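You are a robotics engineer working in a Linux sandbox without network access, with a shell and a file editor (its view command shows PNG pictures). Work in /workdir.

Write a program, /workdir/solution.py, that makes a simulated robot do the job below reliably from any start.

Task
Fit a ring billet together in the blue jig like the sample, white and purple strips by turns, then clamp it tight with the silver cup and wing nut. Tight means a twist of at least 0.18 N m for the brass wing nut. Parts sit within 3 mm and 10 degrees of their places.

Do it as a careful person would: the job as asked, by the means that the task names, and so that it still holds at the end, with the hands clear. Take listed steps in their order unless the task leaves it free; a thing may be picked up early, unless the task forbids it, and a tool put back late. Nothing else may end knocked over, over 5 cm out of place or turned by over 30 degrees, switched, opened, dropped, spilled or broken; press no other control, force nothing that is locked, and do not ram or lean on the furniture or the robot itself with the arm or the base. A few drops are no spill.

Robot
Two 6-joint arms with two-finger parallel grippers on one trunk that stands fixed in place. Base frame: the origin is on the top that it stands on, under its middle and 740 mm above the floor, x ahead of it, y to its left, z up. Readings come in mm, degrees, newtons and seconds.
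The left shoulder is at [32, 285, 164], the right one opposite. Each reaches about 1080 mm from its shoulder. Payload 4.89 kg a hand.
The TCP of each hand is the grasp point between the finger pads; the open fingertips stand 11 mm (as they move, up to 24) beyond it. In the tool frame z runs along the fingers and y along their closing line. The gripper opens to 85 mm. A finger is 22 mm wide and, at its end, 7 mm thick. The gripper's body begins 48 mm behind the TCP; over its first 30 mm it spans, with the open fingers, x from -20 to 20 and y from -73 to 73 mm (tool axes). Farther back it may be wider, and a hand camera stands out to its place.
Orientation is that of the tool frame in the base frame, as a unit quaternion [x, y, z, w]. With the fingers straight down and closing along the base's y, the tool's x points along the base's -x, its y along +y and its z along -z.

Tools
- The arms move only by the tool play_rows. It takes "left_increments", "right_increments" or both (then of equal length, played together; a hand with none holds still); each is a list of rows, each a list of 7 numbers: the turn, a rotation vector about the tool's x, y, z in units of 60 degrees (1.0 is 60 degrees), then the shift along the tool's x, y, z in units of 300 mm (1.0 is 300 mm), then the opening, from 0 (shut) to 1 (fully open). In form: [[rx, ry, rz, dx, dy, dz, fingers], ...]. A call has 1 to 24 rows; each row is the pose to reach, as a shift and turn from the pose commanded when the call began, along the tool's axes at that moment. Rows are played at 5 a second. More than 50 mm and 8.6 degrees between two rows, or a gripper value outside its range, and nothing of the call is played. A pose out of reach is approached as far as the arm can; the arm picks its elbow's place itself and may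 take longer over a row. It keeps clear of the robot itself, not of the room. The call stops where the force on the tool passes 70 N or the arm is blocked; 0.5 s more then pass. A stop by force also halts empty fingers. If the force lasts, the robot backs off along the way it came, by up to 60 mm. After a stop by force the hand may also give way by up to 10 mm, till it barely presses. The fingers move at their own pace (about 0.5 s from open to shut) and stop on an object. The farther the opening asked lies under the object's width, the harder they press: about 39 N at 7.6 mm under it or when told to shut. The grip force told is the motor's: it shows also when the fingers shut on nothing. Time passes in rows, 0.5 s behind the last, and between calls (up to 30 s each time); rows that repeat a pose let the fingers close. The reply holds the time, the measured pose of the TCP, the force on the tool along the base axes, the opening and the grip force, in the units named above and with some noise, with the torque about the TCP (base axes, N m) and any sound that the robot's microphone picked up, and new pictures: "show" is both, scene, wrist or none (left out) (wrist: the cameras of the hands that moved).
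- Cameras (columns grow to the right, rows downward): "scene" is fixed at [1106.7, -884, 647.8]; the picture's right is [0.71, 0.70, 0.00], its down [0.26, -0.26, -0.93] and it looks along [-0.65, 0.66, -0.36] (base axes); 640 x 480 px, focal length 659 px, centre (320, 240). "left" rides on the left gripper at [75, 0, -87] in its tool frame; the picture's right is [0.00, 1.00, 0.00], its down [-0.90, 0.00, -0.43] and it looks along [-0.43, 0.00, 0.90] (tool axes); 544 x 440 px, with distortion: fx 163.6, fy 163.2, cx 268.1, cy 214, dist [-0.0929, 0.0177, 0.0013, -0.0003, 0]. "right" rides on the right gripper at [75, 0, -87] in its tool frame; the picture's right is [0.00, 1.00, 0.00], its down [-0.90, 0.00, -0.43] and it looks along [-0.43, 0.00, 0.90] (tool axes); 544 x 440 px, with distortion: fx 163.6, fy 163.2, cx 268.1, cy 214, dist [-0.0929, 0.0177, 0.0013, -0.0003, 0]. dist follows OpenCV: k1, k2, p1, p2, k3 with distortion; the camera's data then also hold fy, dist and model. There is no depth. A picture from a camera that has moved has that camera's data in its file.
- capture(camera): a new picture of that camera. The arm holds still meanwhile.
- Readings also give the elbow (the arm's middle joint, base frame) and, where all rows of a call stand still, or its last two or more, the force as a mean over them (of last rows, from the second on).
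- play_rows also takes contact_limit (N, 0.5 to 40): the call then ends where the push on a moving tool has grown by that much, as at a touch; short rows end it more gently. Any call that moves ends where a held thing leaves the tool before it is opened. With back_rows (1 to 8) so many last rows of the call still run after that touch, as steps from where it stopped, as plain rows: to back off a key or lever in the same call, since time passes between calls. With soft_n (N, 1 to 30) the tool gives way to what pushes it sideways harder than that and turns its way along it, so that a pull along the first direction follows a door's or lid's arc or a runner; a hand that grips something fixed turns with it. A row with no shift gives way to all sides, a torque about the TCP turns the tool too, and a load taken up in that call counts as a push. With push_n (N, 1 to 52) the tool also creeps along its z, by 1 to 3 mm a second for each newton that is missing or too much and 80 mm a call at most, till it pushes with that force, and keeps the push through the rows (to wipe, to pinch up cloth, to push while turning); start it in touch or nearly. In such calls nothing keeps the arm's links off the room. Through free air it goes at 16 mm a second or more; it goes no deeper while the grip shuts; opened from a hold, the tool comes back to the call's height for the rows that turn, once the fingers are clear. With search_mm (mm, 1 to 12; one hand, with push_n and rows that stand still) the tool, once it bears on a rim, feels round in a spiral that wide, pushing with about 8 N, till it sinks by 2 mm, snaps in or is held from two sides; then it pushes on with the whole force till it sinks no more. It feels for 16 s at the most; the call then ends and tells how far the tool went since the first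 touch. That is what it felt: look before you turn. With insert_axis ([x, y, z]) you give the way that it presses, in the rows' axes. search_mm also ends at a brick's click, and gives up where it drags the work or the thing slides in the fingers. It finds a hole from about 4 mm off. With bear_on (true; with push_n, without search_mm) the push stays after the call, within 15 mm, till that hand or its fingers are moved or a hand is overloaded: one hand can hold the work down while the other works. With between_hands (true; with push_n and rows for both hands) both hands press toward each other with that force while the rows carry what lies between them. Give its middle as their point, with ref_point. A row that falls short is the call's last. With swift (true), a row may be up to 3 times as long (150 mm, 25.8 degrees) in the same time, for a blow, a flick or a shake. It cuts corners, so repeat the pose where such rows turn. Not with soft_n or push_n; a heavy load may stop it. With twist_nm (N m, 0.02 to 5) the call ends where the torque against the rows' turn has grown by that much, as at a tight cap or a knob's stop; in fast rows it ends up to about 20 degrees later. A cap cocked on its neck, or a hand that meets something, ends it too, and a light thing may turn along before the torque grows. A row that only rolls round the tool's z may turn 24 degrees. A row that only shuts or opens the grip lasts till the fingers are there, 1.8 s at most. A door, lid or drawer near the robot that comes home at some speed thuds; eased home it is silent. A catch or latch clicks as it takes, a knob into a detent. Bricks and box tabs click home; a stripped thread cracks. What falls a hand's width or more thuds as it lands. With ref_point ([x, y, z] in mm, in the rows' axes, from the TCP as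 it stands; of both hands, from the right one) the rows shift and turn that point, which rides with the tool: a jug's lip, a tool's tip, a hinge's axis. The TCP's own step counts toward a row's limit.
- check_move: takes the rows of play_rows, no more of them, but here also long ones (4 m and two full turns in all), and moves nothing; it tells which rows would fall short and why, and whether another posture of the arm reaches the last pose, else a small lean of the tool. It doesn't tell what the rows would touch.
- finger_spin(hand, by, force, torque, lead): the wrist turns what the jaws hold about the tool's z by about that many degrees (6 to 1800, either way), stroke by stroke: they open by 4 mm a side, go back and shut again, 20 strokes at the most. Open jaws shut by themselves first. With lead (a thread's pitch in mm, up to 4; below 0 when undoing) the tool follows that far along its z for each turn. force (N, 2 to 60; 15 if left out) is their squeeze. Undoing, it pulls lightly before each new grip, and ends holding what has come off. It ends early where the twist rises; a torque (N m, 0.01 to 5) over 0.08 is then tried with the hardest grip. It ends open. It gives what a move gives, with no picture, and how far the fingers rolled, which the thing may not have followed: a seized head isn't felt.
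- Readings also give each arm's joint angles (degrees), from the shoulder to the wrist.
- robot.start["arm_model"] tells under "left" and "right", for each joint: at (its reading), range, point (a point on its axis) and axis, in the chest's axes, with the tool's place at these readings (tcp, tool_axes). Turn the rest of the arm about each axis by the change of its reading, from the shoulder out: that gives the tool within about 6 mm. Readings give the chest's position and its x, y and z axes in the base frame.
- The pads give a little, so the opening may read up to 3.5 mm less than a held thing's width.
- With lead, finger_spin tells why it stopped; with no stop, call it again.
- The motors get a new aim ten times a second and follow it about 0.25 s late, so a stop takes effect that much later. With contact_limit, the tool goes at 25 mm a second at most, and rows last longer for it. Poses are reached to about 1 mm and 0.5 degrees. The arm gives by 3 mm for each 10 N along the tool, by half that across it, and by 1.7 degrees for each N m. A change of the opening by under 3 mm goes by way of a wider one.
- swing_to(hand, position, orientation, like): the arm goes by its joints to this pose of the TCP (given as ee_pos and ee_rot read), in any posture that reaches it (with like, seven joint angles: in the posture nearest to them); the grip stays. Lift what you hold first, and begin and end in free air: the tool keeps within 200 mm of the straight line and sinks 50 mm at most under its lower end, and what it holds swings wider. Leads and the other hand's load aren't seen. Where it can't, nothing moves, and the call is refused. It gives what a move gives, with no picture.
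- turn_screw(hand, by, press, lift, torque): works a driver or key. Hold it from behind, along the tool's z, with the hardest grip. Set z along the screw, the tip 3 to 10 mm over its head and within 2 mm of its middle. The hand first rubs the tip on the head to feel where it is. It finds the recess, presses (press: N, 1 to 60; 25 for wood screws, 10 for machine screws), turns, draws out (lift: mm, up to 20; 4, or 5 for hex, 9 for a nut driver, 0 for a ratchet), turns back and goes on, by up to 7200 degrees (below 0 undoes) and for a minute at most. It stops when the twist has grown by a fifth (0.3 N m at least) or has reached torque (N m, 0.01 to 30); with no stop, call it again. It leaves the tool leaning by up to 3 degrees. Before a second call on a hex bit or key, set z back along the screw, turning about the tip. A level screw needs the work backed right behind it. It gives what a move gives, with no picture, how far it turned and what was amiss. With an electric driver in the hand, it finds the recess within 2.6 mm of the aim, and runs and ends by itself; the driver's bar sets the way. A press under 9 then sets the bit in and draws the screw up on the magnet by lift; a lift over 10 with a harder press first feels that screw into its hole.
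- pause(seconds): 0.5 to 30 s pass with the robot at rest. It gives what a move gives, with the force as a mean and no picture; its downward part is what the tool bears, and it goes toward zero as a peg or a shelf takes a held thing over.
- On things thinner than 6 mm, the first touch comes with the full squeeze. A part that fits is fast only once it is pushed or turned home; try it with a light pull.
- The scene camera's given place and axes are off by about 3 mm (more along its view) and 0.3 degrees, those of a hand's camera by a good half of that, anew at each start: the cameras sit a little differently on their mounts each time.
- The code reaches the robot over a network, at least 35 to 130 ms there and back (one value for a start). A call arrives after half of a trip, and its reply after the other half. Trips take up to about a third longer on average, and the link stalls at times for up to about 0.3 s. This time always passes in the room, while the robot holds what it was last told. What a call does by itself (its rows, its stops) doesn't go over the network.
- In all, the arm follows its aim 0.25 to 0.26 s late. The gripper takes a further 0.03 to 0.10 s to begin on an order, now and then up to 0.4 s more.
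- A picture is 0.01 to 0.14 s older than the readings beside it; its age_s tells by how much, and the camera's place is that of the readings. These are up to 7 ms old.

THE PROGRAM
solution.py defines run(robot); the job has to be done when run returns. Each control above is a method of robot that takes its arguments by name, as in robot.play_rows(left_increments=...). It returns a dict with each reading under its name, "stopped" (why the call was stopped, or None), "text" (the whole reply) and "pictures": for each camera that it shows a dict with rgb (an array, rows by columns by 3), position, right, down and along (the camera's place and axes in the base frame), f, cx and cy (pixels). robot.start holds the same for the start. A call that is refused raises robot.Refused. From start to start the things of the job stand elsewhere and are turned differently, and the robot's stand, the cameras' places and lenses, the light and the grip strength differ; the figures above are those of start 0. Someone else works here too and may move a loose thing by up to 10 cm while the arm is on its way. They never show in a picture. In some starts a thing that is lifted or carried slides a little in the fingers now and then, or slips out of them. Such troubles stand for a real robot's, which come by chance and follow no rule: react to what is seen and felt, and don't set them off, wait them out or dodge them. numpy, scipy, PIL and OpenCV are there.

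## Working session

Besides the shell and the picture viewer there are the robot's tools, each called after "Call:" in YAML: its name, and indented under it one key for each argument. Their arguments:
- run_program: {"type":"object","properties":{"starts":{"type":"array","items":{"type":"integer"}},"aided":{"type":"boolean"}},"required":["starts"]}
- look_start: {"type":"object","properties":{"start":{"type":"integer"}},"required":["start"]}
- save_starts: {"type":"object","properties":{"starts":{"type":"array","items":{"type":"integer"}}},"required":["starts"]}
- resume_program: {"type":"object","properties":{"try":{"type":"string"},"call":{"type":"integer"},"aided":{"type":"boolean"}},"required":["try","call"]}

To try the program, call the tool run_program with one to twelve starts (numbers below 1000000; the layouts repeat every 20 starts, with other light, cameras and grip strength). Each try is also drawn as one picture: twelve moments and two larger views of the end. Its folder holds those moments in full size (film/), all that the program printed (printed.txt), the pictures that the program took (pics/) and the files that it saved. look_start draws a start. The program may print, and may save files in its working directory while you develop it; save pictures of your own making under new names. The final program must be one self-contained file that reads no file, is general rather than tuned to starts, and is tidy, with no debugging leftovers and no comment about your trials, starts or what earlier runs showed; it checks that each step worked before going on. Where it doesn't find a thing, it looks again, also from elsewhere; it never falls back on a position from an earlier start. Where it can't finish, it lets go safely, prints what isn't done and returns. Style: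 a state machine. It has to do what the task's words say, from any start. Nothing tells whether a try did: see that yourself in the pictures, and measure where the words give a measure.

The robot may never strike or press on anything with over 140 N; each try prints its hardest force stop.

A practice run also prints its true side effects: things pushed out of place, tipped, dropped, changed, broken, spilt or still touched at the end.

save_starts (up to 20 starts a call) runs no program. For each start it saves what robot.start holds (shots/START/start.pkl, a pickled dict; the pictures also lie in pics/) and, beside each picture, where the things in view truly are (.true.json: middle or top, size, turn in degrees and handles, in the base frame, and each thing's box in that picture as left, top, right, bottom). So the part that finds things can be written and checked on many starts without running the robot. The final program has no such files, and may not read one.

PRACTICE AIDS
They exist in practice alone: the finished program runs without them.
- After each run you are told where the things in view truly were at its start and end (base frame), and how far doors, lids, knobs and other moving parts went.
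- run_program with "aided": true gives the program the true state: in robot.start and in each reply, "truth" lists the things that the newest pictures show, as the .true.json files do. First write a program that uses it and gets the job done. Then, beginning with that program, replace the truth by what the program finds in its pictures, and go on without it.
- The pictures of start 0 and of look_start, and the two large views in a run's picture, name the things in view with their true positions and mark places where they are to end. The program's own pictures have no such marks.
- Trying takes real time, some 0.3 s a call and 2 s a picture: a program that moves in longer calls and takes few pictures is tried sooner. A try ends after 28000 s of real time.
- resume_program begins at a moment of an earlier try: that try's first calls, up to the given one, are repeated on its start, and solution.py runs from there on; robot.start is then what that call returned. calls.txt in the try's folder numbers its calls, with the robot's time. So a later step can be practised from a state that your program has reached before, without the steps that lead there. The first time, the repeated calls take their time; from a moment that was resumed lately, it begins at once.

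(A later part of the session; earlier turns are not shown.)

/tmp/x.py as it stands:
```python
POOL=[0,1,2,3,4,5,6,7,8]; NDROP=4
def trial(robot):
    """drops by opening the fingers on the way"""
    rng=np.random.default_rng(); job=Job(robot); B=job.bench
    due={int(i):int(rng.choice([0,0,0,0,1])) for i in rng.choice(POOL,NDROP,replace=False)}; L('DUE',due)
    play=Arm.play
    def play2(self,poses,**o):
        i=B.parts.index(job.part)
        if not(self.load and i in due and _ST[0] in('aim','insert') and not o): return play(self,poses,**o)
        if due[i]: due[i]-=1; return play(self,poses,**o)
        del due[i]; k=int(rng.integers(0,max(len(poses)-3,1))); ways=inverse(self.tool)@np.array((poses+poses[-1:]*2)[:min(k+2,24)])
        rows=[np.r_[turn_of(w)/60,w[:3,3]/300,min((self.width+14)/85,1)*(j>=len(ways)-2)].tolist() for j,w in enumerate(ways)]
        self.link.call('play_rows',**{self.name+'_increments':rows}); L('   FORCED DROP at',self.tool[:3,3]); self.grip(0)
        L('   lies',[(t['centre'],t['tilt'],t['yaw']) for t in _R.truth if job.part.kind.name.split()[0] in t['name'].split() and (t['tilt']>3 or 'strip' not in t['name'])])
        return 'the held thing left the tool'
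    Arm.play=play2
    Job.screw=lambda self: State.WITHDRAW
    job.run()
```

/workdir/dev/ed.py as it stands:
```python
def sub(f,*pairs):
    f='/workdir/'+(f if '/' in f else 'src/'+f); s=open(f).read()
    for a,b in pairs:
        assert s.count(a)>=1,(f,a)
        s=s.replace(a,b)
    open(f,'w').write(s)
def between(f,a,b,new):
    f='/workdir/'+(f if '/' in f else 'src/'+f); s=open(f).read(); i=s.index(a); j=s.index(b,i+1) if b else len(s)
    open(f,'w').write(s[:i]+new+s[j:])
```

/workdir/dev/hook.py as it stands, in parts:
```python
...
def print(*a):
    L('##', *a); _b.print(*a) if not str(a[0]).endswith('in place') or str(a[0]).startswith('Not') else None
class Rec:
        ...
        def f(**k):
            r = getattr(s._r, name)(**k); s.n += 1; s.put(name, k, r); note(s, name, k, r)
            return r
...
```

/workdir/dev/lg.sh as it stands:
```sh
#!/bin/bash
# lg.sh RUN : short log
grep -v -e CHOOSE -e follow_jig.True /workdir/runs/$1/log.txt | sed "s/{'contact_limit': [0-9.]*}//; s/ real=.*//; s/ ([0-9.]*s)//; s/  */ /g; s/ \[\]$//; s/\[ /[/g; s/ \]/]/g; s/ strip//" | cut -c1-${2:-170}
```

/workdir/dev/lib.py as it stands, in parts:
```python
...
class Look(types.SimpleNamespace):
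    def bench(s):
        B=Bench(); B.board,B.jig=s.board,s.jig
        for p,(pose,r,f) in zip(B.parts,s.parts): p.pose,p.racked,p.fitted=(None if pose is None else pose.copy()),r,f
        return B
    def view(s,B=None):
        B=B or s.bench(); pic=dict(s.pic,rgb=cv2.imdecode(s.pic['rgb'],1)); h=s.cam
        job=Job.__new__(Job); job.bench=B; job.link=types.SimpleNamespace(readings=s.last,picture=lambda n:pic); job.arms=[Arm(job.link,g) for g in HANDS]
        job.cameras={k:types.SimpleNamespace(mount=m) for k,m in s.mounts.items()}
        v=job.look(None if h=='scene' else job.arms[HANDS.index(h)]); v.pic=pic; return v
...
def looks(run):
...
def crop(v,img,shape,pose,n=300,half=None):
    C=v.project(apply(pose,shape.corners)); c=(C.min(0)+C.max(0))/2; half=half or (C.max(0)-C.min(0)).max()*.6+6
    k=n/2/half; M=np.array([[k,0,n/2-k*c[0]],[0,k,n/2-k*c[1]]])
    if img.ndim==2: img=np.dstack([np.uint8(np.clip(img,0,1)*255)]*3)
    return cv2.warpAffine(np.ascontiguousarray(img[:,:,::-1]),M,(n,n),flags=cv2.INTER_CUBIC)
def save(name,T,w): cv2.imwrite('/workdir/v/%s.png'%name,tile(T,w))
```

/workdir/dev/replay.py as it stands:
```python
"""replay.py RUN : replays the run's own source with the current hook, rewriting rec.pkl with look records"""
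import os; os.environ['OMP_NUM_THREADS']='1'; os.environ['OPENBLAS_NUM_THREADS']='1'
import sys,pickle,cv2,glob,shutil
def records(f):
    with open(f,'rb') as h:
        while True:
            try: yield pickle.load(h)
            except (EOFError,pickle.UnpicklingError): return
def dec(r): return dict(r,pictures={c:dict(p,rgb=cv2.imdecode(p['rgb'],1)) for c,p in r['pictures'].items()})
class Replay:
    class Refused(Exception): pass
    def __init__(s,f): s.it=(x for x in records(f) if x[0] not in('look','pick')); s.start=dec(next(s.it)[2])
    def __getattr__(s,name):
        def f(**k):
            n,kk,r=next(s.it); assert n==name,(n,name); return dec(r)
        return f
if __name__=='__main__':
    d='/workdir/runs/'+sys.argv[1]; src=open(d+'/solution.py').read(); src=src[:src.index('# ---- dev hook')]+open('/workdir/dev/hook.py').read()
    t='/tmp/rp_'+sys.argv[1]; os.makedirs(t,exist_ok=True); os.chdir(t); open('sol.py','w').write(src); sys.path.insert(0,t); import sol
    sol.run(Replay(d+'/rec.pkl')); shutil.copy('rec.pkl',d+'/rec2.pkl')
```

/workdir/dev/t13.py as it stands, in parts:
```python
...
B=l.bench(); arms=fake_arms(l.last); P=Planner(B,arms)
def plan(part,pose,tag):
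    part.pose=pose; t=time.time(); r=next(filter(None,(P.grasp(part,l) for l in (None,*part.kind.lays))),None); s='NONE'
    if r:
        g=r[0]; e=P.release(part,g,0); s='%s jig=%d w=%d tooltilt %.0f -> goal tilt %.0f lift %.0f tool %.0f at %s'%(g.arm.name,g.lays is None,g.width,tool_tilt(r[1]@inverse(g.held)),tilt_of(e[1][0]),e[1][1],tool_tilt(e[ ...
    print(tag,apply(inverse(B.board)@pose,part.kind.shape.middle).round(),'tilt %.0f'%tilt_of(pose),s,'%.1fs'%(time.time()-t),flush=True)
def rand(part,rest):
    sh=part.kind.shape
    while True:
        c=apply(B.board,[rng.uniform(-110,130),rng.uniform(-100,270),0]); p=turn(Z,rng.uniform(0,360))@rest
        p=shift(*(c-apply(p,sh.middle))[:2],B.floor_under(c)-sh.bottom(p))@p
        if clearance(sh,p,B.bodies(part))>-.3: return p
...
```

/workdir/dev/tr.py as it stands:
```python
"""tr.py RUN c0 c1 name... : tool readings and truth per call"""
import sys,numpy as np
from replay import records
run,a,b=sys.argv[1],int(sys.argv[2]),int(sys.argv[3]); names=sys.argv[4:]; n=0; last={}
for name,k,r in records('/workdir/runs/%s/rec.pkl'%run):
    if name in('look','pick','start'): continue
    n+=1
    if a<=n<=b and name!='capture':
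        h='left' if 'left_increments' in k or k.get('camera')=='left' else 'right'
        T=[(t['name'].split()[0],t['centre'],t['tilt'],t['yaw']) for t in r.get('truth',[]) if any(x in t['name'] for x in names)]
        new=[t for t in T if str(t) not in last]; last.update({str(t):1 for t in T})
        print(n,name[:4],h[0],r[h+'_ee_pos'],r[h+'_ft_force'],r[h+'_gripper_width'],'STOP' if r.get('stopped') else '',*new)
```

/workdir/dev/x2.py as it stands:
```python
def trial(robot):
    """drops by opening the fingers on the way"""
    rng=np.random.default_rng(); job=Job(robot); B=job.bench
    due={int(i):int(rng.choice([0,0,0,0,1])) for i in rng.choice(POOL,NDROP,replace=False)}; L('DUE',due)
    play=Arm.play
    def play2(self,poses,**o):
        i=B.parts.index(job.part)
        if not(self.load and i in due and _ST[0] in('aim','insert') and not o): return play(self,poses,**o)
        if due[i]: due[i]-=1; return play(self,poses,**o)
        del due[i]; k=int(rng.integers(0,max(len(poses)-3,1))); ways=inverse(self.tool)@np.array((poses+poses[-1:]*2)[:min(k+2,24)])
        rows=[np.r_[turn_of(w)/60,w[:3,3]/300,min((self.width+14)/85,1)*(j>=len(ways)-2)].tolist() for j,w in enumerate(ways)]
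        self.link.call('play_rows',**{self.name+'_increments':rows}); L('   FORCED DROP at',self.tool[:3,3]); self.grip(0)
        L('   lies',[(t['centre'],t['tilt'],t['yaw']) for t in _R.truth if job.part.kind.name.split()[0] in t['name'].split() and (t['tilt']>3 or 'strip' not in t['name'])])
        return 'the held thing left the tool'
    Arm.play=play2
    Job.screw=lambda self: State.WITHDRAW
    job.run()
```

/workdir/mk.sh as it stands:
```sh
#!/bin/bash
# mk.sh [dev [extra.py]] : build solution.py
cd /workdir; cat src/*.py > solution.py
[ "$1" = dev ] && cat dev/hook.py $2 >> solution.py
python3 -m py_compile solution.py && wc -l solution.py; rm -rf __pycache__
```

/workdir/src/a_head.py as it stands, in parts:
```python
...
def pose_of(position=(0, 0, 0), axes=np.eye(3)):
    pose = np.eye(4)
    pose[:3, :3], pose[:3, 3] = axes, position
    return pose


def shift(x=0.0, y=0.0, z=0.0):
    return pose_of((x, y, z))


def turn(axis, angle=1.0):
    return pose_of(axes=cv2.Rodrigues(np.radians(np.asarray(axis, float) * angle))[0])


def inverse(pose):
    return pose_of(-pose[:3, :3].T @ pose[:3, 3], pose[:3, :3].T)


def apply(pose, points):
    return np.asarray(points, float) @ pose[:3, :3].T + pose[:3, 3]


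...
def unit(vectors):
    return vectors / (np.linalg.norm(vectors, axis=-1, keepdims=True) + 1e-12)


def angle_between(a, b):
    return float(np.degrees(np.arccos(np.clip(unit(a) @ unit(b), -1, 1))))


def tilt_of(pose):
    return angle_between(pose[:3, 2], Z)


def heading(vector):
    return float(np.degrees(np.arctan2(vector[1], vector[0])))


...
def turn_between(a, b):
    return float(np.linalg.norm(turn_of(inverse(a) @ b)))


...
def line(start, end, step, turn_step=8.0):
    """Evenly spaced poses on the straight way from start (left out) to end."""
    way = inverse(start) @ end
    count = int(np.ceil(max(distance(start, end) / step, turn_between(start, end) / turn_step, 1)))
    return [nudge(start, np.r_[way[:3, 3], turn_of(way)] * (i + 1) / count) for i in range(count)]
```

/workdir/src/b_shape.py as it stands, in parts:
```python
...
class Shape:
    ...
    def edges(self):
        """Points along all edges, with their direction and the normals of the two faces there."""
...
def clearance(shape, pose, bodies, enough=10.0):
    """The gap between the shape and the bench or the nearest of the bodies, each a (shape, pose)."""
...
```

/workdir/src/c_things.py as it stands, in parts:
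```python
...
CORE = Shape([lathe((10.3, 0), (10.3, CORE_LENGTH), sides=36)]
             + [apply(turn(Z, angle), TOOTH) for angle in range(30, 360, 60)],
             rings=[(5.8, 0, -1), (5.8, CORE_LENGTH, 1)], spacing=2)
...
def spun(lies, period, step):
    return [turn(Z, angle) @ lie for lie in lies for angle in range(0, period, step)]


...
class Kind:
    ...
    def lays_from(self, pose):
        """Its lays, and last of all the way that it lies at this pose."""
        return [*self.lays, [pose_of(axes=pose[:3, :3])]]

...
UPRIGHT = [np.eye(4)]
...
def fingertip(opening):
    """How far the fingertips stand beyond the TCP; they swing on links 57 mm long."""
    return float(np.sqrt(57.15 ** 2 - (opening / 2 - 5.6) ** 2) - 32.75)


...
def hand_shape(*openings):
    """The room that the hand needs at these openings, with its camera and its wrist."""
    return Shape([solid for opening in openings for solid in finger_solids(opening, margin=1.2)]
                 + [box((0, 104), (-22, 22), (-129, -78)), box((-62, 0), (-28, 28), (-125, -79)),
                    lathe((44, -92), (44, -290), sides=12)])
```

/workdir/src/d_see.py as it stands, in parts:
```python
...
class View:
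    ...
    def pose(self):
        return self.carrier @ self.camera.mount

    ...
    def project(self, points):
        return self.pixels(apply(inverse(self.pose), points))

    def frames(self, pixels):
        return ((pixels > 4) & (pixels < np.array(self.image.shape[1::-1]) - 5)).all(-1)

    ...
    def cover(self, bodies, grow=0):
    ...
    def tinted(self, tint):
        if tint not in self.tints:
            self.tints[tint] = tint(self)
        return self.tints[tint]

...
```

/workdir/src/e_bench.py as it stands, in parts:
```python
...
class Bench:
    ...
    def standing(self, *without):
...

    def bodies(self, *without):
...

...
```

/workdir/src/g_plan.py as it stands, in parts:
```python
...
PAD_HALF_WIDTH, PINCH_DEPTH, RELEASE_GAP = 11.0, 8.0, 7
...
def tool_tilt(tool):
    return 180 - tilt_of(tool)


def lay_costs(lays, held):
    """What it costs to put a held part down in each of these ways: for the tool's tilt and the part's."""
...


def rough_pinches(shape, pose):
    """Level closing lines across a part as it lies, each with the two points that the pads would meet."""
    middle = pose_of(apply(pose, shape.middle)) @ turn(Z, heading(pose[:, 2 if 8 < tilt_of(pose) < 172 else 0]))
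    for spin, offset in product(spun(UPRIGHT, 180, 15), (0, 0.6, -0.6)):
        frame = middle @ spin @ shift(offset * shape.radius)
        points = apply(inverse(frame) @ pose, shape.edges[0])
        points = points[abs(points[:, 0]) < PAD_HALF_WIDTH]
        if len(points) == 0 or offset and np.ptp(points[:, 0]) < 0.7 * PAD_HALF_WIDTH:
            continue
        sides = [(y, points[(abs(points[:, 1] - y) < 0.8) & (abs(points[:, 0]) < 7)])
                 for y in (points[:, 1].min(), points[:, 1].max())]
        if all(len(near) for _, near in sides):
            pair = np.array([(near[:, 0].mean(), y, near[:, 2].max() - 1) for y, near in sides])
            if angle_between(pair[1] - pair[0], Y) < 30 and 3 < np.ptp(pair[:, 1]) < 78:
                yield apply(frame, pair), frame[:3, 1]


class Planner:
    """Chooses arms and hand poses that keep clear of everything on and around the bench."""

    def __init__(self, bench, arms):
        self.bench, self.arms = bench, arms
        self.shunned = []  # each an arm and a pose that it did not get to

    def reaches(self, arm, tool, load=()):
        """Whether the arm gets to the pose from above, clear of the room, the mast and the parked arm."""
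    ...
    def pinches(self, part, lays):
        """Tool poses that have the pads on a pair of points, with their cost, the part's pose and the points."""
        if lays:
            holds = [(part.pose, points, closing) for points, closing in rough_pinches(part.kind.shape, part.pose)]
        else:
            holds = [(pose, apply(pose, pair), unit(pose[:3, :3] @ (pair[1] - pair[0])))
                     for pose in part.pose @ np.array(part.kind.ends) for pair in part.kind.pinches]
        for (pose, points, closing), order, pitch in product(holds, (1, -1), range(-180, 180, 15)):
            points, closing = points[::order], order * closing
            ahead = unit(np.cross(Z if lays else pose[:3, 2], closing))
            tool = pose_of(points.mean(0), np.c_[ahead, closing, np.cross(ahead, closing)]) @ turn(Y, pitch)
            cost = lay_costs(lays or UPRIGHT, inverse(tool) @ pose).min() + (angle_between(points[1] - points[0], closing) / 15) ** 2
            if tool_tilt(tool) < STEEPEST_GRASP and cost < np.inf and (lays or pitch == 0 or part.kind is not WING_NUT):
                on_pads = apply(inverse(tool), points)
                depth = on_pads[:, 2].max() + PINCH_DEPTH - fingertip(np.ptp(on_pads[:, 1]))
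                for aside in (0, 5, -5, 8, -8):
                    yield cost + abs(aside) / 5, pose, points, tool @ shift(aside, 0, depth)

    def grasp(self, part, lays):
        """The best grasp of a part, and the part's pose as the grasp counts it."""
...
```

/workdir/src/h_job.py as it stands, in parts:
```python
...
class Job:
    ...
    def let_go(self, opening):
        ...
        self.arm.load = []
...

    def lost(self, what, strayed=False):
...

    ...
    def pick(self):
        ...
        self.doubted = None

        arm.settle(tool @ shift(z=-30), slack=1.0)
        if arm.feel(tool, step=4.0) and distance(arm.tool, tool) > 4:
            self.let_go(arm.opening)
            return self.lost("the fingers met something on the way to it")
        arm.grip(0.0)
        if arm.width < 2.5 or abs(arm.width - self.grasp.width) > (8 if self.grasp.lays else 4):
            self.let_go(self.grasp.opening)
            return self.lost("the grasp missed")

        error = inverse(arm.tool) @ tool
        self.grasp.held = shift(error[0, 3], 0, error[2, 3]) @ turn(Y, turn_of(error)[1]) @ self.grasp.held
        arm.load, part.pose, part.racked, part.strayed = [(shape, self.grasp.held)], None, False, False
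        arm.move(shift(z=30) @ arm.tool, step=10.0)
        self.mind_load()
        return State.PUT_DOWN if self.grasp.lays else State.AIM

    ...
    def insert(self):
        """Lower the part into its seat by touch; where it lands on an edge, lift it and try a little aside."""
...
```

```bash
cd /workdir && python3 - <<'E'
import sys; sys.path.insert(0,'dev')
from ed import *
between('g_plan.py','def rough_pinches','class Planner','''def rough_pinches(shape, pose, must_hold):
    """Level pinches across a part as it lies: each a cost, the points that the pads meet and the closing line.

    Unless it must hold, a pinch will also do that may only shove the part into a handier lie.
    """
    middle = pose_of(apply(pose, shape.middle)) @ turn(Z, heading(pose[:, 2 if 8 < tilt_of(pose) < 172 else 0]))
    for spin, offset in product(spun(UPRIGHT, 180, 15), (0, 0.6, -0.6)):
        frame = middle @ spin @ shift(offset * shape.radius)
        points = apply(inverse(frame) @ pose, shape.edges[0])
        points = points[abs(points[:, 0]) < PAD_HALF_WIDTH]
        if len(points) == 0 or np.ptp(points[:, 1]) > 78 or offset and np.ptp(points[:, 0]) < 0.7 * PAD_HALF_WIDTH:
            continue
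        sides = [(y, points[(abs(points[:, 1] - y) < 0.8) & (abs(points[:, 0]) < 7)])
                 for y in (points[:, 1].min(), points[:, 1].max())]
        pair = np.array([(near[:, 0].mean(), y, near[:, 2].max() - 1) for y, near in sides if len(near)])
        if len(pair) == 2 and angle_between(pair[1] - pair[0], Y) < 30:
            yield 8 * abs(offset), apply(frame, pair), frame[:3, 1]
        elif not must_hold:
            yield 12, apply(frame, [(0, y, points[:, 2].mean()) for y, _ in sides]), frame[:3, 1]


''')
sub('g_plan.py',
("""            holds = [(part.pose, points, closing) for points, closing in rough_pinches(part.kind.shape, part.pose)]
""","""            to_be_turned = turn_between(lays[0], part.pose) > 0.01
            holds = [(part.pose, *pinch) for pinch in rough_pinches(part.kind.shape, part.pose, to_be_turned)]
"""),
("holds = [(pose, apply(pose, pair), unit(","holds = [(pose, 0, apply(pose, pair), unit("),
("for (pose, points, closing), order, pitch in","for (pose, cost, points, closing), order, pitch in"),
("            cost = lay_costs(lays or UPRIGHT, inverse(tool) @ pose).min() + (angle_between(points[1] - points[0], closing) / 15) ** 2\n",
"            cost += lay_costs(lays or UPRIGHT, inverse(tool) @ pose).min()\n            cost += (angle_between(points[1] - points[0], closing) / 15) ** 2\n"))
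sub('h_job.py',("""            self.let_go(self.grasp.opening)
            return self.lost("the grasp missed")""","""            self.planner.shunned += [(arm, tool)] if self.grasp.lays else []
            self.let_go(self.grasp.opening)
            return self.lost("the grasp missed")"""))
E
./mk.sh dev /tmp/x.py; cd dev; python3 t13.py 0
```

```text
1798 solution.py
47 [ -2. 251.   8.] tilt 90 left jig=0 w=13 tooltilt 0 -> goal tilt 90 lift 1 tool 18 at [144.   5.] 6.2s
47 [ -2. 251.   8.] tilt 90 left jig=0 w=13 tooltilt 45 -> goal tilt 12 lift 4 tool 58 at [ 135. -148.] 1.7s
nut [43. -0. 33.] tilt 128 NONE 6.9s
nut [-106.  201.    8.] tilt 90 right jig=0 w=33 tooltilt 0 -> goal tilt 90 lift 3 tool 18 at [-140.   10.] 3.2s
nut [ 36. 170.  17.] tilt 128 left jig=0 w=41 tooltilt 0 -> goal tilt 90 lift 1 tool 38 at [ 24. 125.] 0.9s
nut [114. 202.   8.] tilt 90 left jig=0 w=13 tooltilt 30 -> goal tilt 12 lift 4 tool 64 at [  -3. -136.] 2.6s
nut [-80. 148.  17.] tilt 128 left jig=0 w=41 tooltilt 30 -> goal tilt 90 lift 4 tool 67 at [ 24. 135.] 3.4s
nut [38. 42. 33.] tilt 90 right jig=0 w=40 tooltilt 0 -> goal tilt 12 lift 4 tool 79 at [  -3. -136.] 2.7s
nut [125. 154.   8.] tilt 128 left jig=0 w=41 tooltilt 30 -> goal tilt 22 lift 1 tool 76 at [  -2. -135.] 0.3s
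nut [63. 94. 17.] tilt 90 left jig=0 w=40 tooltilt 45 -> goal tilt 12 lift 0 tool 34 at [  -7. -136.] 0.6s
nut [  7. 229.  17.] tilt 128 left jig=0 w=41 tooltilt 0 -> goal tilt 90 lift 1 tool 38 at [ 24. 125.] 0.8s
nut [-24. 111.  17.] tilt 90 left jig=0 w=40 tooltilt 45 -> goal tilt 12 lift 0 tool 34 at [  -7. -136.] 0.5s
```

```bash
cd /workdir/dev && sed '/^if sys.argv/,$d' t13.py > t21.py && cat >> t21.py <<'E'
part=B.nut; part.pose=rand(B.nut,turn(X,128)); print(inverse(B.jig)@part.pose)
lays=part.kind.lays_from(part.pose)[-1]; bodies=B.bodies(part); R=[]
for cost,pose,points,tool in P.pinches(part,lays):
    w=round((points[1]-points[0])@tool[:3,1]); hand=hand_shape(w,w+7)
    g=max((clearance(hand,shift(z=z)@tool,bodies,14),-z) for z in (0,3,6))
    R.append((round(g[0],1),g[1],round(cost,1),w,round(tool_tilt(tool)),round(heading(tool[:,1])),[P.reaches(a,tool) for a in arms],apply(inverse(tool),points)[:,[0,2]].ravel(),round(fingertip(w))))
for r in sorted(R,key=lambda r:-r[0])[:14]: print(*r)
E
python3 t21.py 0
```

```text
[[ 0.97  0.16  0.2  40.93]
 [ 0.25 -0.6  -0.76  7.1 ]
 [-0.    0.79 -0.62 29.69]
 [ 0.    0.    0.    1.  ]]
9.6 -6 19.4 17 60 75 [True, True] [-8.   16.32 -8.   16.32] 24
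9.6 -6 19.4 18 60 90 [True, True] [-8.   16.29 -8.   16.29] 24
9.4 -6 19.4 21 60 105 [True, True] [-8.   16.18 -8.   16.18] 24
9.1 -6 19.4 21 60 60 [True, True] [-8.  16.2 -8.  16.2] 24
9.1 -6 19.4 26 60 120 [True, True] [-8.   15.93 -8.   15.93] 24
8.2 -6 16.8 17 45 75 [True, True] [-8.   16.32 -8.   16.32] 24
8.2 -6 16.8 17 45 -105 [False, True] [ 8.   16.32  8.   16.32] 24
8.1 -6 16.8 18 45 90 [True, True] [-8.   16.29 -8.   16.29] 24
8.1 -6 16.8 18 45 -90 [True, True] [ 8.   16.29  8.   16.29] 24
8.0 -6 16.8 21 45 60 [True, True] [-8.  16.2 -8.  16.2] 24
8.0 -6 16.8 21 45 -120 [False, True] [ 8.  16.2  8.  16.2] 24
8.0 -6 16.8 26 45 120 [True, True] [-8.   15.93 -8.   15.93] 24
8.0 -6 16.8 26 45 -60 [True, False] [ 8.   15.93  8.   15.93] 24
7.9 -6 16.8 21 45 105 [True, True] [-8.   16.18 -8.   16.18] 24
```

```bash
cd /workdir/dev && sed '/^if sys.argv/,$d' t13.py > t21.py && cat >> t21.py <<'E'
part=B.nut; part.pose=rand(B.nut,turn(X,128))
import lib
ch=lib.cheapest
def c2(options,f,limit):
    if limit<2000: return ch(options,f,limit)
    O=sorted(options,key=lambda e:e[0]); t=time.time()
    for i,(c,o) in enumerate(O):
        r=f(*o)
        if r: print('first feasible',i,'of',len(O),round(c,1),r[1][0].width,round(tool_tilt(o[3])),time.time()-t); return
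    print('none of',len(O),time.time()-t)
lib.cheapest=c2
for l in part.kind.lays_from(part.pose): P.grasp(part,l)
E
python3 t21.py 0
```

```text
none of 452 1.2498712539672852
none of 1412 5.616988897323608
first feasible 33 of 11326 2.9 19 15 0.0824286937713623
```

```bash
cd /workdir && sed -i 's/(None,\*part.kind.lays)/(None,*part.kind.lays_from(pose))/' dev/t13.py && ./mk.sh dev /tmp/x.py
```

```text
1798 solution.py
```

Call:
run_program:
  starts: [64,69,70,72,73,78]
  aided: true

```text
start 64: the program ran to its end; ended at 635 s after 410 calls; force stops 0; side effects: none; picture: runs/015_start64/film.png
truly, at the start (base frame, mm): blue billet jig middle [332.0, 60.0, 64.0], turned 90.0 degrees; slotted black core middle [394.0, -34.0, 39.0], turned 173.0 degrees; white maple strip middle [354.0, -145.0, 46.0], turned 90.0 degrees; purple purpleheart strip middle [354.0, -100.0, 46.0], turned 90.0 degrees; white maple strip middle [300.0, -100.0, 46.0], turned 90.0 degrees; purple purpleheart strip middle [354.0, -55.0, 46.0], turned 90.0 degrees; white maple strip middle [300.0, -55.0, 46.0], turned 90.0 degrees; purple purpleheart strip middle [300.0, -145.0, 46.0], turned 90.0 degrees; silver clamp cup middle [402.0, 167.0, 17.0], turned -80.0 degrees; brass wing nut middle [499.0, 223.0, 10.0], turned 145.0 degrees; glued sample billet middle [282.0, 260.0, 46.0], turned 90.0 degrees; ring billet board middle [332.0, 60.0, 16.0], turned 90.0 degrees
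truly, at the end (base frame, mm): blue billet jig middle [331.0, 60.0, 64.0], turned 89.0 degrees; slotted black core middle [331.0, 60.0, 55.0], turned 175.0 degrees; white maple strip middle [323.0, 48.0, 62.0], turned 145.0 degrees; white maple strip middle [346.0, 58.0, 62.0], turned 84.0 degrees; purple purpleheart strip middle [338.0, 47.0, 62.0], turned 115.0 degrees; silver clamp cup middle [331.0, 60.0, 98.0], turned -103.0 degrees; brass wing nut middle [331.0, 60.0, 123.0], turned 101.0 degrees
core: it slipped out of the fingers
white strip: it slipped out of the fingers
purple strip: it slipped out of the fingers
cup: it slipped out of the fingers
Not done: a wing nut is not in place; the wing nut is not tight

start 69: the program ran to its end; ended at 1276 s after 751 calls; force stops 0; side effects: none; picture: runs/015_start69/film.png
truly, at the start (base frame, mm): blue billet jig middle [303.0, 6.0, 64.0], turned 53.0 degrees; slotted black core middle [447.0, -46.0, 30.0], turned 88.0 degrees; white maple strip middle [354.0, -245.0, 46.0], turned 90.0 degrees; purple purpleheart strip middle [354.0, -200.0, 46.0], turned 90.0 degrees; white maple strip middle [300.0, -200.0, 46.0], turned 90.0 degrees; purple purpleheart strip middle [354.0, -155.0, 46.0], turned 90.0 degrees; white maple strip middle [300.0, -155.0, 46.0], turned 90.0 degrees; purple purpleheart strip middle [300.0, -245.0, 46.0], turned 90.0 degrees; silver clamp cup middle [483.0, 40.0, 8.0], turned -122.0 degrees; brass wing nut middle [382.0, 196.0, 19.0], turned 79.0 degrees; ring billet board middle [332.0, -40.0, 16.0], turned 90.0 degrees; glued sample billet middle [282.0, 160.0, 46.0], turned 90.0 degrees
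truly, at the end (base frame, mm): blue billet jig middle [303.0, 6.0, 64.0], turned 53.0 degrees; slotted black core middle [303.0, 6.0, 55.0], turned 126.0 degrees; purple purpleheart strip middle [317.0, 8.0, 62.0], turned 96.0 degrees; purple purpleheart strip middle [297.0, -7.0, 62.0], turned 65.0 degrees; white maple strip middle [312.0, -6.0, 62.0], turned 127.0 degrees; silver clamp cup middle [303.0, 7.0, 98.0], turned -106.0 degrees; brass wing nut middle [380.0, 196.0, 19.0], turned 80.0 degrees
core: it slipped out of the fingers
purple strip: it slipped out of the fingers
white strip: it slipped out of the fingers
wing nut: it slipped out of the fingers
wing nut: not found
wing nut: not found
wing nut: not found
wing nut: not found
wing nut: not found
wing nut: not found
wing nut: not found
wing nut: not found
wing nut: not found
wing nut: not found
Not done: a wing nut is not in place; the wing nut is not tight

start 70: the program ran to its end; ended at 1415 s after 797 calls; force stops 0; side effects: none; picture: runs/015_start70/film.png
truly, at the start (base frame, mm): blue billet jig middle [232.0, -40.0, 64.0], turned 90.0 degrees; slotted black core middle [347.0, 45.0, 30.0], turned -21.0 degrees; white maple strip middle [254.0, -245.0, 46.0], turned 90.0 degrees; purple purpleheart strip middle [254.0, -200.0, 46.0], turned 90.0 degrees; white maple strip middle [200.0, -200.0, 46.0], turned 90.0 degrees; purple purpleheart strip middle [254.0, -155.0, 46.0], turned 90.0 degrees; white maple strip middle [200.0, -155.0, 46.0], turned 90.0 degrees; purple purpleheart strip middle [200.0, -245.0, 46.0], turned 90.0 degrees; silver clamp cup middle [274.0, 72.0, 17.0], turned 90.0 degrees; brass wing nut middle [188.0, 253.0, 10.0],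 turned 53.0 degrees; ring billet board middle [232.0, -40.0, 16.0], turned 90.0 degrees
truly, at the end (base frame, mm): blue billet jig middle [232.0, -40.0, 64.0], turned 90.0 degrees; slotted black core middle [231.0, -40.0, 55.0], turned -47.0 degrees; white maple strip middle [242.0, -51.0, 62.0], turned 44.0 degrees; purple purpleheart strip middle [222.0, -30.0, 62.0], turned 136.0 degrees; white maple strip middle [218.0, -43.0, 62.0], turned 102.0 degrees; purple purpleheart strip middle [227.0, -54.0, 62.0], turned 73.0 degrees; white maple strip middle [236.0, -26.0, 62.0], turned 74.0 degrees; purple purpleheart strip middle [245.0, -37.0, 62.0], turned 103.0 degrees; silver clamp cup middle [274.0, 71.0, 17.0], turned 91.0 degrees; brass wing nut middle [188.0, 253.0, 10.0], turned 53.0 degrees
white strip: it slipped out of the fingers
white strip: it slipped out of the fingers
white strip: the grasp missed
white strip: no room to grasp it
white strip: no room to grasp it
white strip: no room to grasp it
white strip: put down for a better grasp
white strip: it is no longer there
purple strip: it missed its seat
cup: it slipped out of the fingers
cup: not found
cup: not found
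cup: not found
cup: not found
cup: not found
cup: not found
cup: not found
cup: not found
cup: not found
cup: not found
Not done: a cup is not in place; a wing nut is not in place; the wing nut is not tight

start 72: the program ran to its end; ended at 800 s after 519 calls; force stops 0; side effects: none; picture: runs/015_start72/film.png
truly, at the start (base frame, mm): blue billet jig middle [282.0, 10.0, 64.0], turned 90.0 degrees; slotted black core middle [433.0, -117.0, 30.0], turned 24.0 degrees; white maple strip middle [304.0, -195.0, 46.0], turned 90.0 degrees; purple purpleheart strip middle [304.0, -150.0, 46.0], turned 90.0 degrees; white maple strip middle [250.0, -150.0, 46.0], turned 90.0 degrees; purple purpleheart strip middle [304.0, -105.0, 46.0], turned 90.0 degrees; white maple strip middle [250.0, -105.0, 46.0], turned 90.0 degrees; purple purpleheart strip middle [250.0, -195.0, 46.0], turned 90.0 degrees; silver clamp cup middle [333.0, 163.0, 17.0], turned -53.0 degrees; brass wing nut middle [248.0, 336.0, 10.0], turned 60.0 degrees; glued sample billet middle [232.0, 210.0, 46.0], turned 90.0 degrees
truly, at the end (base frame, mm): blue billet jig middle [282.0, 10.0, 64.0], turned 90.0 degrees; slotted black core middle [282.0, 10.0, 55.0], turned 45.0 degrees; white maple strip middle [279.0, 24.0, 62.0], turned 105.0 degrees; purple purpleheart strip middle [276.0, -127.0, 35.0], turned -169.0 degrees; white maple strip middle [272.0, 1.0, 62.0], turned 135.0 degrees; purple purpleheart strip middle [286.0, -4.0, 62.0], turned 106.0 degrees; white maple strip middle [296.0, 7.0, 62.0], turned 76.0 degrees; purple purpleheart strip middle [293.0, 21.0, 62.0], turned 134.0 degrees; silver clamp cup middle [333.0, 163.0, 17.0],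 turned -52.0 degrees; brass wing nut middle [248.0, 336.0, 10.0], turned 60.0 degrees
purple strip: it slipped out of the fingers
purple strip: the grasp missed
purple strip: the grasp missed
purple strip: the grasp missed
purple strip: put down for a better grasp
purple strip: put down for a better grasp
purple strip: put down for a better grasp
purple strip: put down for a better grasp
purple strip: put down for a better grasp
purple strip: put down for a better grasp
purple strip: put down for a better grasp
purple strip: put down for a better grasp
purple strip: put down for a better grasp
purple strip: put down for a better grasp
purple strip: put down for a better grasp
Not done: a purple strip is not in place; a cup is not in place; a wing nut is not in place; the wing nut is not tight

start 73: the program ran to its end; ended at 786 s after 493 calls; force stops 0; side effects: none; picture: runs/015_start73/film.png
truly, at the start (base frame, mm): blue billet jig middle [282.0, 60.0, 64.0], turned 90.0 degrees; slotted black core middle [159.0, 108.0, 30.0], turned 90.0 degrees; white maple strip middle [304.0, -145.0, 46.0], turned 90.0 degrees; purple purpleheart strip middle [304.0, -100.0, 46.0], turned 90.0 degrees; white maple strip middle [250.0, -100.0, 46.0], turned 90.0 degrees; purple purpleheart strip middle [304.0, -55.0, 46.0], turned 90.0 degrees; white maple strip middle [250.0, -55.0, 46.0], turned 90.0 degrees; purple purpleheart strip middle [250.0, -145.0, 46.0], turned 90.0 degrees; silver clamp cup middle [443.0, 155.0, 8.0], turned 96.0 degrees; brass wing nut middle [419.0, 256.0, 10.0], turned 54.0 degrees; glued sample billet middle [232.0, 260.0, 46.0], turned 90.0 degrees; ring billet board middle [282.0, 60.0, 16.0], turned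 90.0 degrees
truly, at the end (base frame, mm): blue billet jig middle [282.0, 60.0, 64.0], turned 90.0 degrees; slotted black core middle [283.0, 60.0, 55.0], turned 101.0 degrees; white maple strip middle [293.0, 69.0, 62.0], turned 132.0 degrees; purple purpleheart strip middle [296.0, 55.0, 62.0], turned 161.0 degrees; white maple strip middle [285.0, 46.0, 62.0], turned -78.0 degrees; silver clamp cup middle [283.0, 60.0, 98.0], turned 64.0 degrees; brass wing nut middle [282.0, 60.0, 123.0], turned -79.0 degrees
purple strip: it slipped out of the fingers
white strip: it slipped out of the fingers
purple strip: it slipped out of the fingers
purple strip: it stands proud
wing nut: it slipped out of the fingers
wing nut: put down for a better grasp
Not done: a wing nut is not in place; the wing nut is not tight

start 78: the program ran to its end; ended at 542 s after 320 calls; force stops 0; side effects: none; picture: runs/015_start78/film.png
truly, at the start (base frame, mm): blue billet jig middle [348.0, -8.0, 64.0], turned 37.0 degrees; slotted black core middle [211.0, 54.0, 30.0], turned -173.0 degrees; white maple strip middle [354.0, -195.0, 46.0], turned 90.0 degrees; purple purpleheart strip middle [354.0, -150.0, 46.0], turned 90.0 degrees; white maple strip middle [300.0, -150.0, 46.0], turned 90.0 degrees; purple purpleheart strip middle [354.0, -105.0, 46.0], turned 90.0 degrees; white maple strip middle [300.0, -105.0, 46.0], turned 90.0 degrees; purple purpleheart strip middle [300.0, -195.0, 46.0], turned 90.0 degrees; silver clamp cup middle [384.0, 128.0, 17.0], turned -119.0 degrees; brass wing nut middle [460.0, 109.0, 10.0], turned -151.0 degrees; ring billet board middle [332.0, 10.0, 16.0], turned 90.0 degrees; glued sample billet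 middle [282.0, 210.0, 46.0], turned 90.0 degrees
truly, at the end (base frame, mm): blue billet jig middle [348.0, -8.0, 64.0], turned 37.0 degrees; white maple strip middle [354.0, -195.0, 46.0], turned 90.0 degrees; purple purpleheart strip middle [354.0, -150.0, 46.0], turned 90.0 degrees; white maple strip middle [300.0, -150.0, 46.0], turned 90.0 degrees; purple purpleheart strip middle [354.0, -105.0, 46.0], turned 90.0 degrees; white maple strip middle [300.0, -105.0, 46.0], turned 90.0 degrees; purple purpleheart strip middle [300.0, -195.0, 46.0], turned 90.0 degrees; silver clamp cup middle [384.0, 128.0, 17.0], turned -119.0 degrees; brass wing nut middle [460.0, 109.0, 10.0], turned -151.0 degrees
core: it slipped out of the fingers
core: not found
core: not found
core: not found
core: not found
core: not found
core: not found
core: not found
core: not found
core: not found
core: not found
Not done: a core is not in place; a white strip is not in place; a purple strip is not in place; a white strip is not in place; a purple strip is not in place; a white strip is not in place; a purple strip is not in place; a cup is not in place; a wing nut is not in place; the wing nut is not tight
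```

```bash
cd /workdir; grep -h -A1 FORCED runs/015_start*/log.txt | grep -v '^--' | paste - - | sed 's/  */ /g; s/\.0//g' | cut -c1-130; echo == 72;  dev/lg.sh 015_start72 140 | sed -n '/FORCED/,$p' | grep -v -e 'locate purple 0.0' -e ^FIND -e ^SURVEY -e read_rack -e find_in_jig | head -48
```

```text
 FORCED DROP at [392.8 -33.8 201.6]	 lies [([397, -36, 39], 0, 174)]
 FORCED DROP at [356.6 -54. 218.6]	 lies [([362, -218, 4], 90, -112)]
 FORCED DROP at [311.6 60.2 208.3]	 lies [([406, -34, 13], 90, -179)]
 FORCED DROP at [332.5 60.4 152.7]	 lies [([332, 59, 99], 0, -103)]
 FORCED DROP at [365.8 -12.8 200.3]	 lies [([483, -35, 18], 90, 90)]
 FORCED DROP at [ 352.9 -151.8 219.7]	 lies []
 FORCED DROP at [303.6 -97.8 216.2]	 lies []
 FORCED DROP at [381.9 194.8 157.8]	 lies [([380, 196, 19], 0, 80)]
 FORCED DROP at [248.1 -65.5 220.6]	 lies [([284, -97, 21], 78, 1)]
 FORCED DROP at [ 201. -203.7 207.3]	 lies [([284, -97, 21], 78, 1)]
 FORCED DROP at [274.1 73.2 151.6]	 lies [([274, 71, 17], 0, 91)]
 FORCED DROP at [291.1 -58. 220.1]	 lies [([300, -174, 35], 90, -18)]
 FORCED DROP at [309.7 17.7 221.4]	 lies [([373, 17, 11], 101, 180)]
 FORCED DROP at [282.9 -21.7 219.7]	 lies [([253, 17, 36], 131, -129)]
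 FORCED DROP at [346.6 6.5 198.2]	 lies [([311, -13, 13], 90, -73)]
 FORCED DROP at [418.6 256.1 164.6]	 lies [([442, 243, 8], 129, 73)]
 FORCED DROP at [226.6 45.2 200.9]	 lies [([68, -106, 18], 90, -150)]
== 72
 FORCED DROP at [291.1 -58. 220.1]
 lies [([300.0, -174.0, 35.0], 90, -18.0)]
## purple: it slipped out of the fingers
PICK purple c169 t=242
 grasp right jig=True w=8/24 at [5. -0. 79.4] pitch 0 posture [26.1 341.4 166.4 -0. 0. -27.2]
## purple: the grasp missed
PICK purple c202 t=293
 grasp right jig=True w=8/24 at [5. -0. 79.4] pitch 0 posture [26.1 341.1 166.4 -0. 0. -27.3]
## purple: the grasp missed
PICK purple c233 t=344
 grasp right jig=True w=8/24 at [5. 0. 79.4] pitch 0 posture [26.1 341.4 166.4 -0. 0. -29.7]
## purple: the grasp missed
 locate purple 0.49 [299.8 -174.1 34.8] tilt 90.0 yaw 174.9 | err [-0.2 -0.1 -0.2] tilt 90 yaw -18.0
PICK purple c264 t=393
 grasp right jig=True w=8/24 at [5. 0. 79.4] pitch 0 posture [22.5 265.3 166.4 -0. 0. -26.]
AIM purple c270 t=413
 locate_held 0.52 d=[-0.2 0.1 -0.] [-0.1 -0.1 0.1] [292.7 20.4 178.5] tilt 0.3 yaw 44.7 | err [-0.3 -0.6 0.5] tilt 0 yaw 136.0
INSERT purple c273 t=416
 c284 r [297.0, 23.7, 132.1] F [0.3, 0.2, 0.9] Tz 0.0 w 7.7 STOP
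CHECK purple c289 t=435
 follow_billet [282.2 10.3 55.] tilt 0.0 yaw 45.1 | err [0.2 -0.7 0.] tilt 0 yaw 46.0
## purple: in place
PICK white c295 t=444
 grasp left jig=True w=8/24 at [-5. -0. 79.4] pitch 0 posture [-59.3 584.4 166.4 0. 0. 59.3]
AIM white c301 t=454
 locate_held 0.40 d=[-0.1 0. -0.] [0.1 -0. -0.1] [270.9 0.2 176.8] tilt 0.2 yaw 45.3 | err [-0.1 0.2 -0.2] tilt 0 yaw 135.0
INSERT white c304 t=457
CHECK white c315 t=472
 follow_billet [282.3 10.3 55.] tilt 0.0 yaw 44.8 | err [0.3 0.3 0.] tilt 0 yaw 45.0
## white: in place
 locate purple 0.44 [300.6 -173.9 34.8] tilt 90.0 yaw 174.6 | err [0.6 0.1 -0.2] tilt 90 yaw -5.0
PICK purple c325 t=483
 grasp none
 grasp left jig=False w=74/85 at [0. 11.5 37.] pitch 90 posture [-56. 626.8 124.3 -0. 0. 50.6]
 locate_near 0.48 d=0.4 [300.1 -173.7 34.8] tilt 90.0 yaw 174.8 | err [0.1 0.3 -0.2] tilt 90 yaw -5.0
PUT_DOWN purple c334 t=504
 c337 l [276.4, -127.5, 46.3] F [-0.2, -0.1, 0.8] Tz 0.01 w 74.1 STOP
## purple: put down for a better grasp
 locate purple 0.46 [276. -128.3 34.8] tilt 90.0 yaw 0.1 | err [0. -0.3 -0.2] tilt 90 yaw -156.0
PICK purple c344 t=517
 grasp none
 grasp left jig=False w=74/85 at [0. 11.5 37.] pitch 90 posture [-55.5 574.1 124.3 -0. 0. 55.6]
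 locate_near 0.46 d=0.5 [275.8 -127.9 34.8] tilt 90.0 yaw 0.3 | err [-0.2 0.1 -0.2] tilt 90 yaw -156.0
PUT_DOWN purple c353 t=534
 c356 l [277.2, -126.2, 46.2] F [0.1, -0.6, 0.5] Tz -0.02 w 73.8 STOP
## purple: put down for a better grasp
 locate purple 0.44 [277.7 -126.4 34.8] tilt 90.0 yaw -0.5 | err [0.7 0.6 -0.2] tilt 90 yaw -180.0
PICK purple c363 t=546
```

```bash
cd /workdir; echo == 70;  dev/lg.sh 015_start70 140 | grep -v -e 'locate white 0.0' -e ^FIND -e ^SURVEY -e read_rack -e find_in_jig -e 'grasp none' | grep -B8 -A30 'grasp missed' ; dev/lg.sh 015_start70 140 | grep -B12 -A8 'missed its seat'; echo == 78; dev/lg.sh 015_start78 140 | grep -A10 FORCED
```

```text
== 70
INSERT purple c207 t=329
CHECK purple c217 t=343
 follow_billet [232.3 -40.2 55.] tilt 0.0 yaw 14.5 | err [0.3 -0.2 0.] tilt 0 yaw -45.0
## purple: in place
 locate white 0.55 [194.7 152.3 48.3] tilt 0.5 yaw 60.3 | err [-41.3 178.3 -13.7] tilt 0 yaw 74.0
PICK white c227 t=357
 grasp right jig=False w=8/24 at [-3.4 0.5 97.4] pitch 15 posture [63.4 631. 178.4 15. 0.8 -2.9]
 locate_near 0.41 d=0.6 [194.4 152.7 48.3] tilt 0.5 yaw 60.4 | err [-41.6 178.7 -13.7] tilt 0 yaw 74.0
## white: the grasp missed
 locate white 0.18 [52.4 317.6 26.2] tilt 53.2 yaw -6.9 | err [-183.6 343.6 -35.8] tilt 0 yaw 74.0
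 locate white 0.19 [90.3 -329. 14.5] tilt 73.0 yaw -146.8 | err [-193.7 -232. -6.5] tilt 78 yaw 1.0
 locate white 0.23 [284.7 -97.5 23.5] tilt 73.0 yaw 179.2 | err [0.7 -0.5 2.5] tilt 78 yaw 1.0
 locate white 0.44 [200.6 149.1 46.] tilt 0.0 yaw 53.8 | err [-35.4 175.1 -16.] tilt 0 yaw 74.0
 locate white 0.21 [196. 157. 45.3] tilt 13.9 yaw 152.7 | err [-40. 183. -16.7] tilt 0 yaw 74.0
PICK white c272 t=448
## white: no room to grasp it
 locate white 0.20 [90.4 -329.7 14.5] tilt 73.0 yaw -146.1 | err [-193.6 -232.7 -6.5] tilt 78 yaw 1.0
 locate white 0.18 [63.8 308.2 27.6] tilt 48.0 yaw -19.5 | err [-172.2 334.2 -34.4] tilt 0 yaw 74.0
 locate white 0.26 [286.1 -99.3 17.9] tilt 82.0 yaw -7.4 | err [2.1 -2.3 -3.1] tilt 78 yaw 1.0
 locate white 0.41 [196.3 151.4 46.] tilt 0.0 yaw 63.0 | err [-39.7 177.4 -16.] tilt 0 yaw 74.0
 locate white 0.21 [194.1 152.8 46.4] tilt 0.2 yaw 62.1 | err [-41.9 178.8 -15.6] tilt 0 yaw 74.0
PICK white c305 t=519
## white: no room to grasp it
 locate white 0.19 [91.8 -340.2 3.8] tilt 90.0 yaw 42.5 | err [-192.2 -243.2 -17.2] tilt 78 yaw 1.0
 locate white 0.18 [64.5 308. 27.6] tilt 48.0 yaw -21.9 | err [-171.5 334. -34.4] tilt 0 yaw 74.0
 locate white 0.21 [286.1 -99. 17.9] tilt 82.0 yaw 176.4 | err [2.1 -2. -3.1] tilt 78 yaw 1.0
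 locate white 0.38 [200.2 149. 46.] tilt 0.0 yaw 57.8 | err [-35.8 175. -16.] tilt 0 yaw 74.0
 locate white 0.27 [194.5 153.3 46.4] tilt 0.6 yaw 58.6 | err [-41.5 179.3 -15.6] tilt 0 yaw 74.0
PICK white c339 t=597
## white: no room to grasp it
 locate white 0.19 [89.9 -329.1 14.5] tilt 73.0 yaw -144.1 | err [-194.1 -232.1 -6.5] tilt 78 yaw 1.0
 locate white 0.15 [50.4 317.2 27.9] tilt 52.2 yaw -13.6 | err [-185.6 343.2 -34.1] tilt 0 yaw 74.0
 locate white 0.33 [286.5 -97.7 17.9] tilt 82.0 yaw 175.7 | err [2.5 -0.7 -3.1] tilt 78 yaw 1.0
 locate white 0.24 [192.4 202.7 20.7] tilt 62.0 yaw 89.4 | err [-43.6 228.7 -41.3] tilt 0 yaw 74.0
 locate white 0.31 [200. 149.3 45.7] tilt 15.0 yaw -125.0 | err [-36. 175.3 -16.3] tilt 0 yaw 74.0
 locate white 0.50 [285.7 -98. 8.9] tilt 82.0 yaw -4.3 | err [1.7 -1. -12.1] tilt 78 yaw 1.0
PICK white c373 t=675
 grasp right jig=True w=8/24 at [0. 22.4 60.1] pitch 75 posture [28.7 325.7 110.5 -3.8 5.9 56.9]
 locate_near 0.42 d=1.6 [284.9 -98.3 8.9] tilt 82.0 yaw -3.1 | err [0.9 -1.3 -12.1] tilt 78 yaw 1.0
## white: in place
PICK purple c434 t=785
 grasp right jig=True w=8/24 at [9.1 0. 77.5] pitch 15 posture [8.5 233.1 156.3 14.5 3.9 -14.8]
AIM purple c440 t=797
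 locate_held 0.42 d=[-1.7 0.2 -1.4] [-0.1 -1.1 -0.4] [247.8 -36.1 178.4] tilt 1.2 yaw 13.6 | err [-0.2 -0.1 0.4] tilt 1 yaw 102.0
INSERT purple c443 t=799
 c450 r [254.5, -34.8, 162.3] F [-0.5, -0.2, 1.1] Tz 0.0 w 7.7 STOP
 c452 r [254.4, -34.9, 162.4] F [0.0, 0.2, 0.6] Tz 0.0 w 7.7 STOP
 c457 r [255.2, -35.3, 162.2] F [-1.1, 0.0, -0.2] Tz 0.01 w 7.7 STOP
 c459 r [252.9, -34.5, 162.4] F [-0.5, 0.0, 0.9] Tz -0.01 w 7.7 STOP
 c461 r [254.7, -33.8, 162.1] F [0.7, 0.5, 1.0] Tz -0.01 w 7.7 STOP
 c464 r [254.8, -35.4, 162.3] F [0.7, -0.5, 0.8] Tz -0.02 w 7.7 STOP
## purple: it missed its seat
REVIEW_JIG purple c464 t=823
 follow_billet [231.8 -39.9 55.] tilt 0.0 yaw 13.2 | err [-0.2 0.1 0.] tilt 0 yaw -47.0
AIM purple c470 t=832
 locate_held 0.47 d=[0.1 0. -0.] [-0. 0. -0.3] [247.1 -35.5 176.2] tilt 0.4 yaw 13.0 | err [0.1 0.5 1.2] tilt 1 yaw 102.0
INSERT purple c475 t=842
CHECK purple c485 t=856
 follow_billet [231.6 -40.4 55.] tilt 0.0 yaw 12.2 | err [0.6 -0.4 0.] tilt 0 yaw -47.0
 find_in_jig 0.33 h=17.2 [245.3 -37.4 63.2] tilt 0.1 yaw 11.5 | err [0.3 -0.4 1.2] tilt 0 yaw 103.0
== 78
 FORCED DROP at [226.6 45.2 200.9]
 lies [([68.0, -106.0, 18.0], 90, -150.0)]
## core: it slipped out of the fingers
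SURVEY core c39 t=71
 find_in_jig 0.13 h=15.8 [347.6 -7.9 54.8] tilt 0.1 yaw 42.6
 read_rack ['w', 'p', 'w', 'p', 'w', 'p']
 locate core 0.00 [228.6 67.3 17.5] tilt 90.0 yaw 166.7
 locate core 0.00 [563.4 304.1 17.5] tilt 90.0 yaw 19.2
FIND core c62 t=102
 locate core 0.00 [226.8 75.4 17.5] tilt 90.0 yaw 110.2
## core: not found
```

```bash
cd /workdir/dev; python3 tr.py 015_start70 448 482 purple core | sed 's/\.0//g; s/play r//' | cut -c1-190 | grep -e STOP -e '^448' -e '^48[01]'; grep -B4 'c434' ../runs/015_start70/log.txt | cut -c1-120|head -4
cat >> lib.py <<'E'
def picks(run): return [Look(run=run,**k) for name,k,r in records('/workdir/runs/%s/rec.pkl'%run) if name=='pick']
def survey_of(run,n0):
    """bench, part and views of the first survey at or after call n0"""
    Ls=looks(run); cal=[l for l in Ls if l.state=='calibrate']; i=[l.i for l in Ls if l.state=='survey' and l.n>=n0][0]; ls=[]
    while Ls[i].state=='survey': ls.append(Ls[i]); i+=1
    B=ls[-1].bench(); V=[l.view(B) for l in ls]
    for v,c in zip(V,cal): v.before=c.view(B)
    B.compared=V[:len(cal)]; part=B.parts[ls[0].part]; part.strayed=ls[0].strayed
    return B,part,V
E
cat > t22.py <<'E'
from lib import *
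B,part,V=survey_of('015_start78',30); pose=shift(68,-106,18)@turn(Y,90)@shift(z=-30); T=[]
for v in V:
    if v.frames(v.project(np.array([[68,-106,18.]])))[0]:
        T+=[crop(v,x,CORE,pose,n=200,half=60) for x in (v.pic['rgb'],v.tinted(changed),v.tinted(black),v.cover(B.standing(part)+v.hands,2))]
print(len(V),len(T)//4); save('a',T,8)
E
python3 t22.py
```

```text
448  [254.7, -34.3, 165.8] [-0.5, -0.8, 0.7] 7.7  ('slotted', [232, -40, 55], 0, -46) ('purple', [222, -30, 62], 0, 137) ('purple', [228, -54, 62], 0, 73) ('purple', [245, -36, 125], 2, 102)
450  [254.5, -34.8, 162.3] [-0.5, -0.2, 1.1] 7.7 STOP ('purple', [245, -37, 122], 2, 102)
452  [254.4, -34.9, 162.4] [0, 0.2, 0.6] 7.7 STOP ('purple', [245, -37, 122], 2, 103)
457  [255.2, -35.3, 162.2] [-1.1, 0, -0.2] 7.7 STOP ('purple', [246, -38, 122], 2, 102)
459  [252.9, -34.5, 162.4] [-0.5, 0, 0.9] 7.7 STOP ('purple', [243, -37, 122], 2, 103)
461  [254.7, -33.8, 162.1] [0.7, 0.5, 1] 7.7 STOP ('purple', [246, -36, 122], 2, 102)
464  [254.8, -35.4, 162.3] [0.7, -0.5, 0.8] 7.7 STOP ('purple', [245, -38, 122], 2, 103)
480  [254.7, -34.1, 164.7] [-0.4, -0.1, -0.1] 7.7  ('purple', [245, -36, 124], 2, 103)
481  [255.3, -33.2, 151.9] [-0.7, -0.2, -0.2] 7.7  ('slotted', [231, -40, 55], 0, -47) ('purple', [222, -30, 62], 0, 136) ('purple', [246, -36, 111], 2, 103)
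    follow_jig True [231.7 -39.9   9. ] 0.60 (0.1s)
    follow_billet [231.7 -40.2  55. ] tilt 0.0 yaw 13.5 | err [-0.3 -0.2  0. ] tilt 0 yaw -46.0 (0.2s)
    find_in_jig 0.41 h=15.9 [241.6 -50.7  61.9] tilt 0.1 yaw -42.3 | err [-0.4  0.3 -0.1] tilt 0 yaw 45.0 (0.1s)
## white strip: in place
11 6
```

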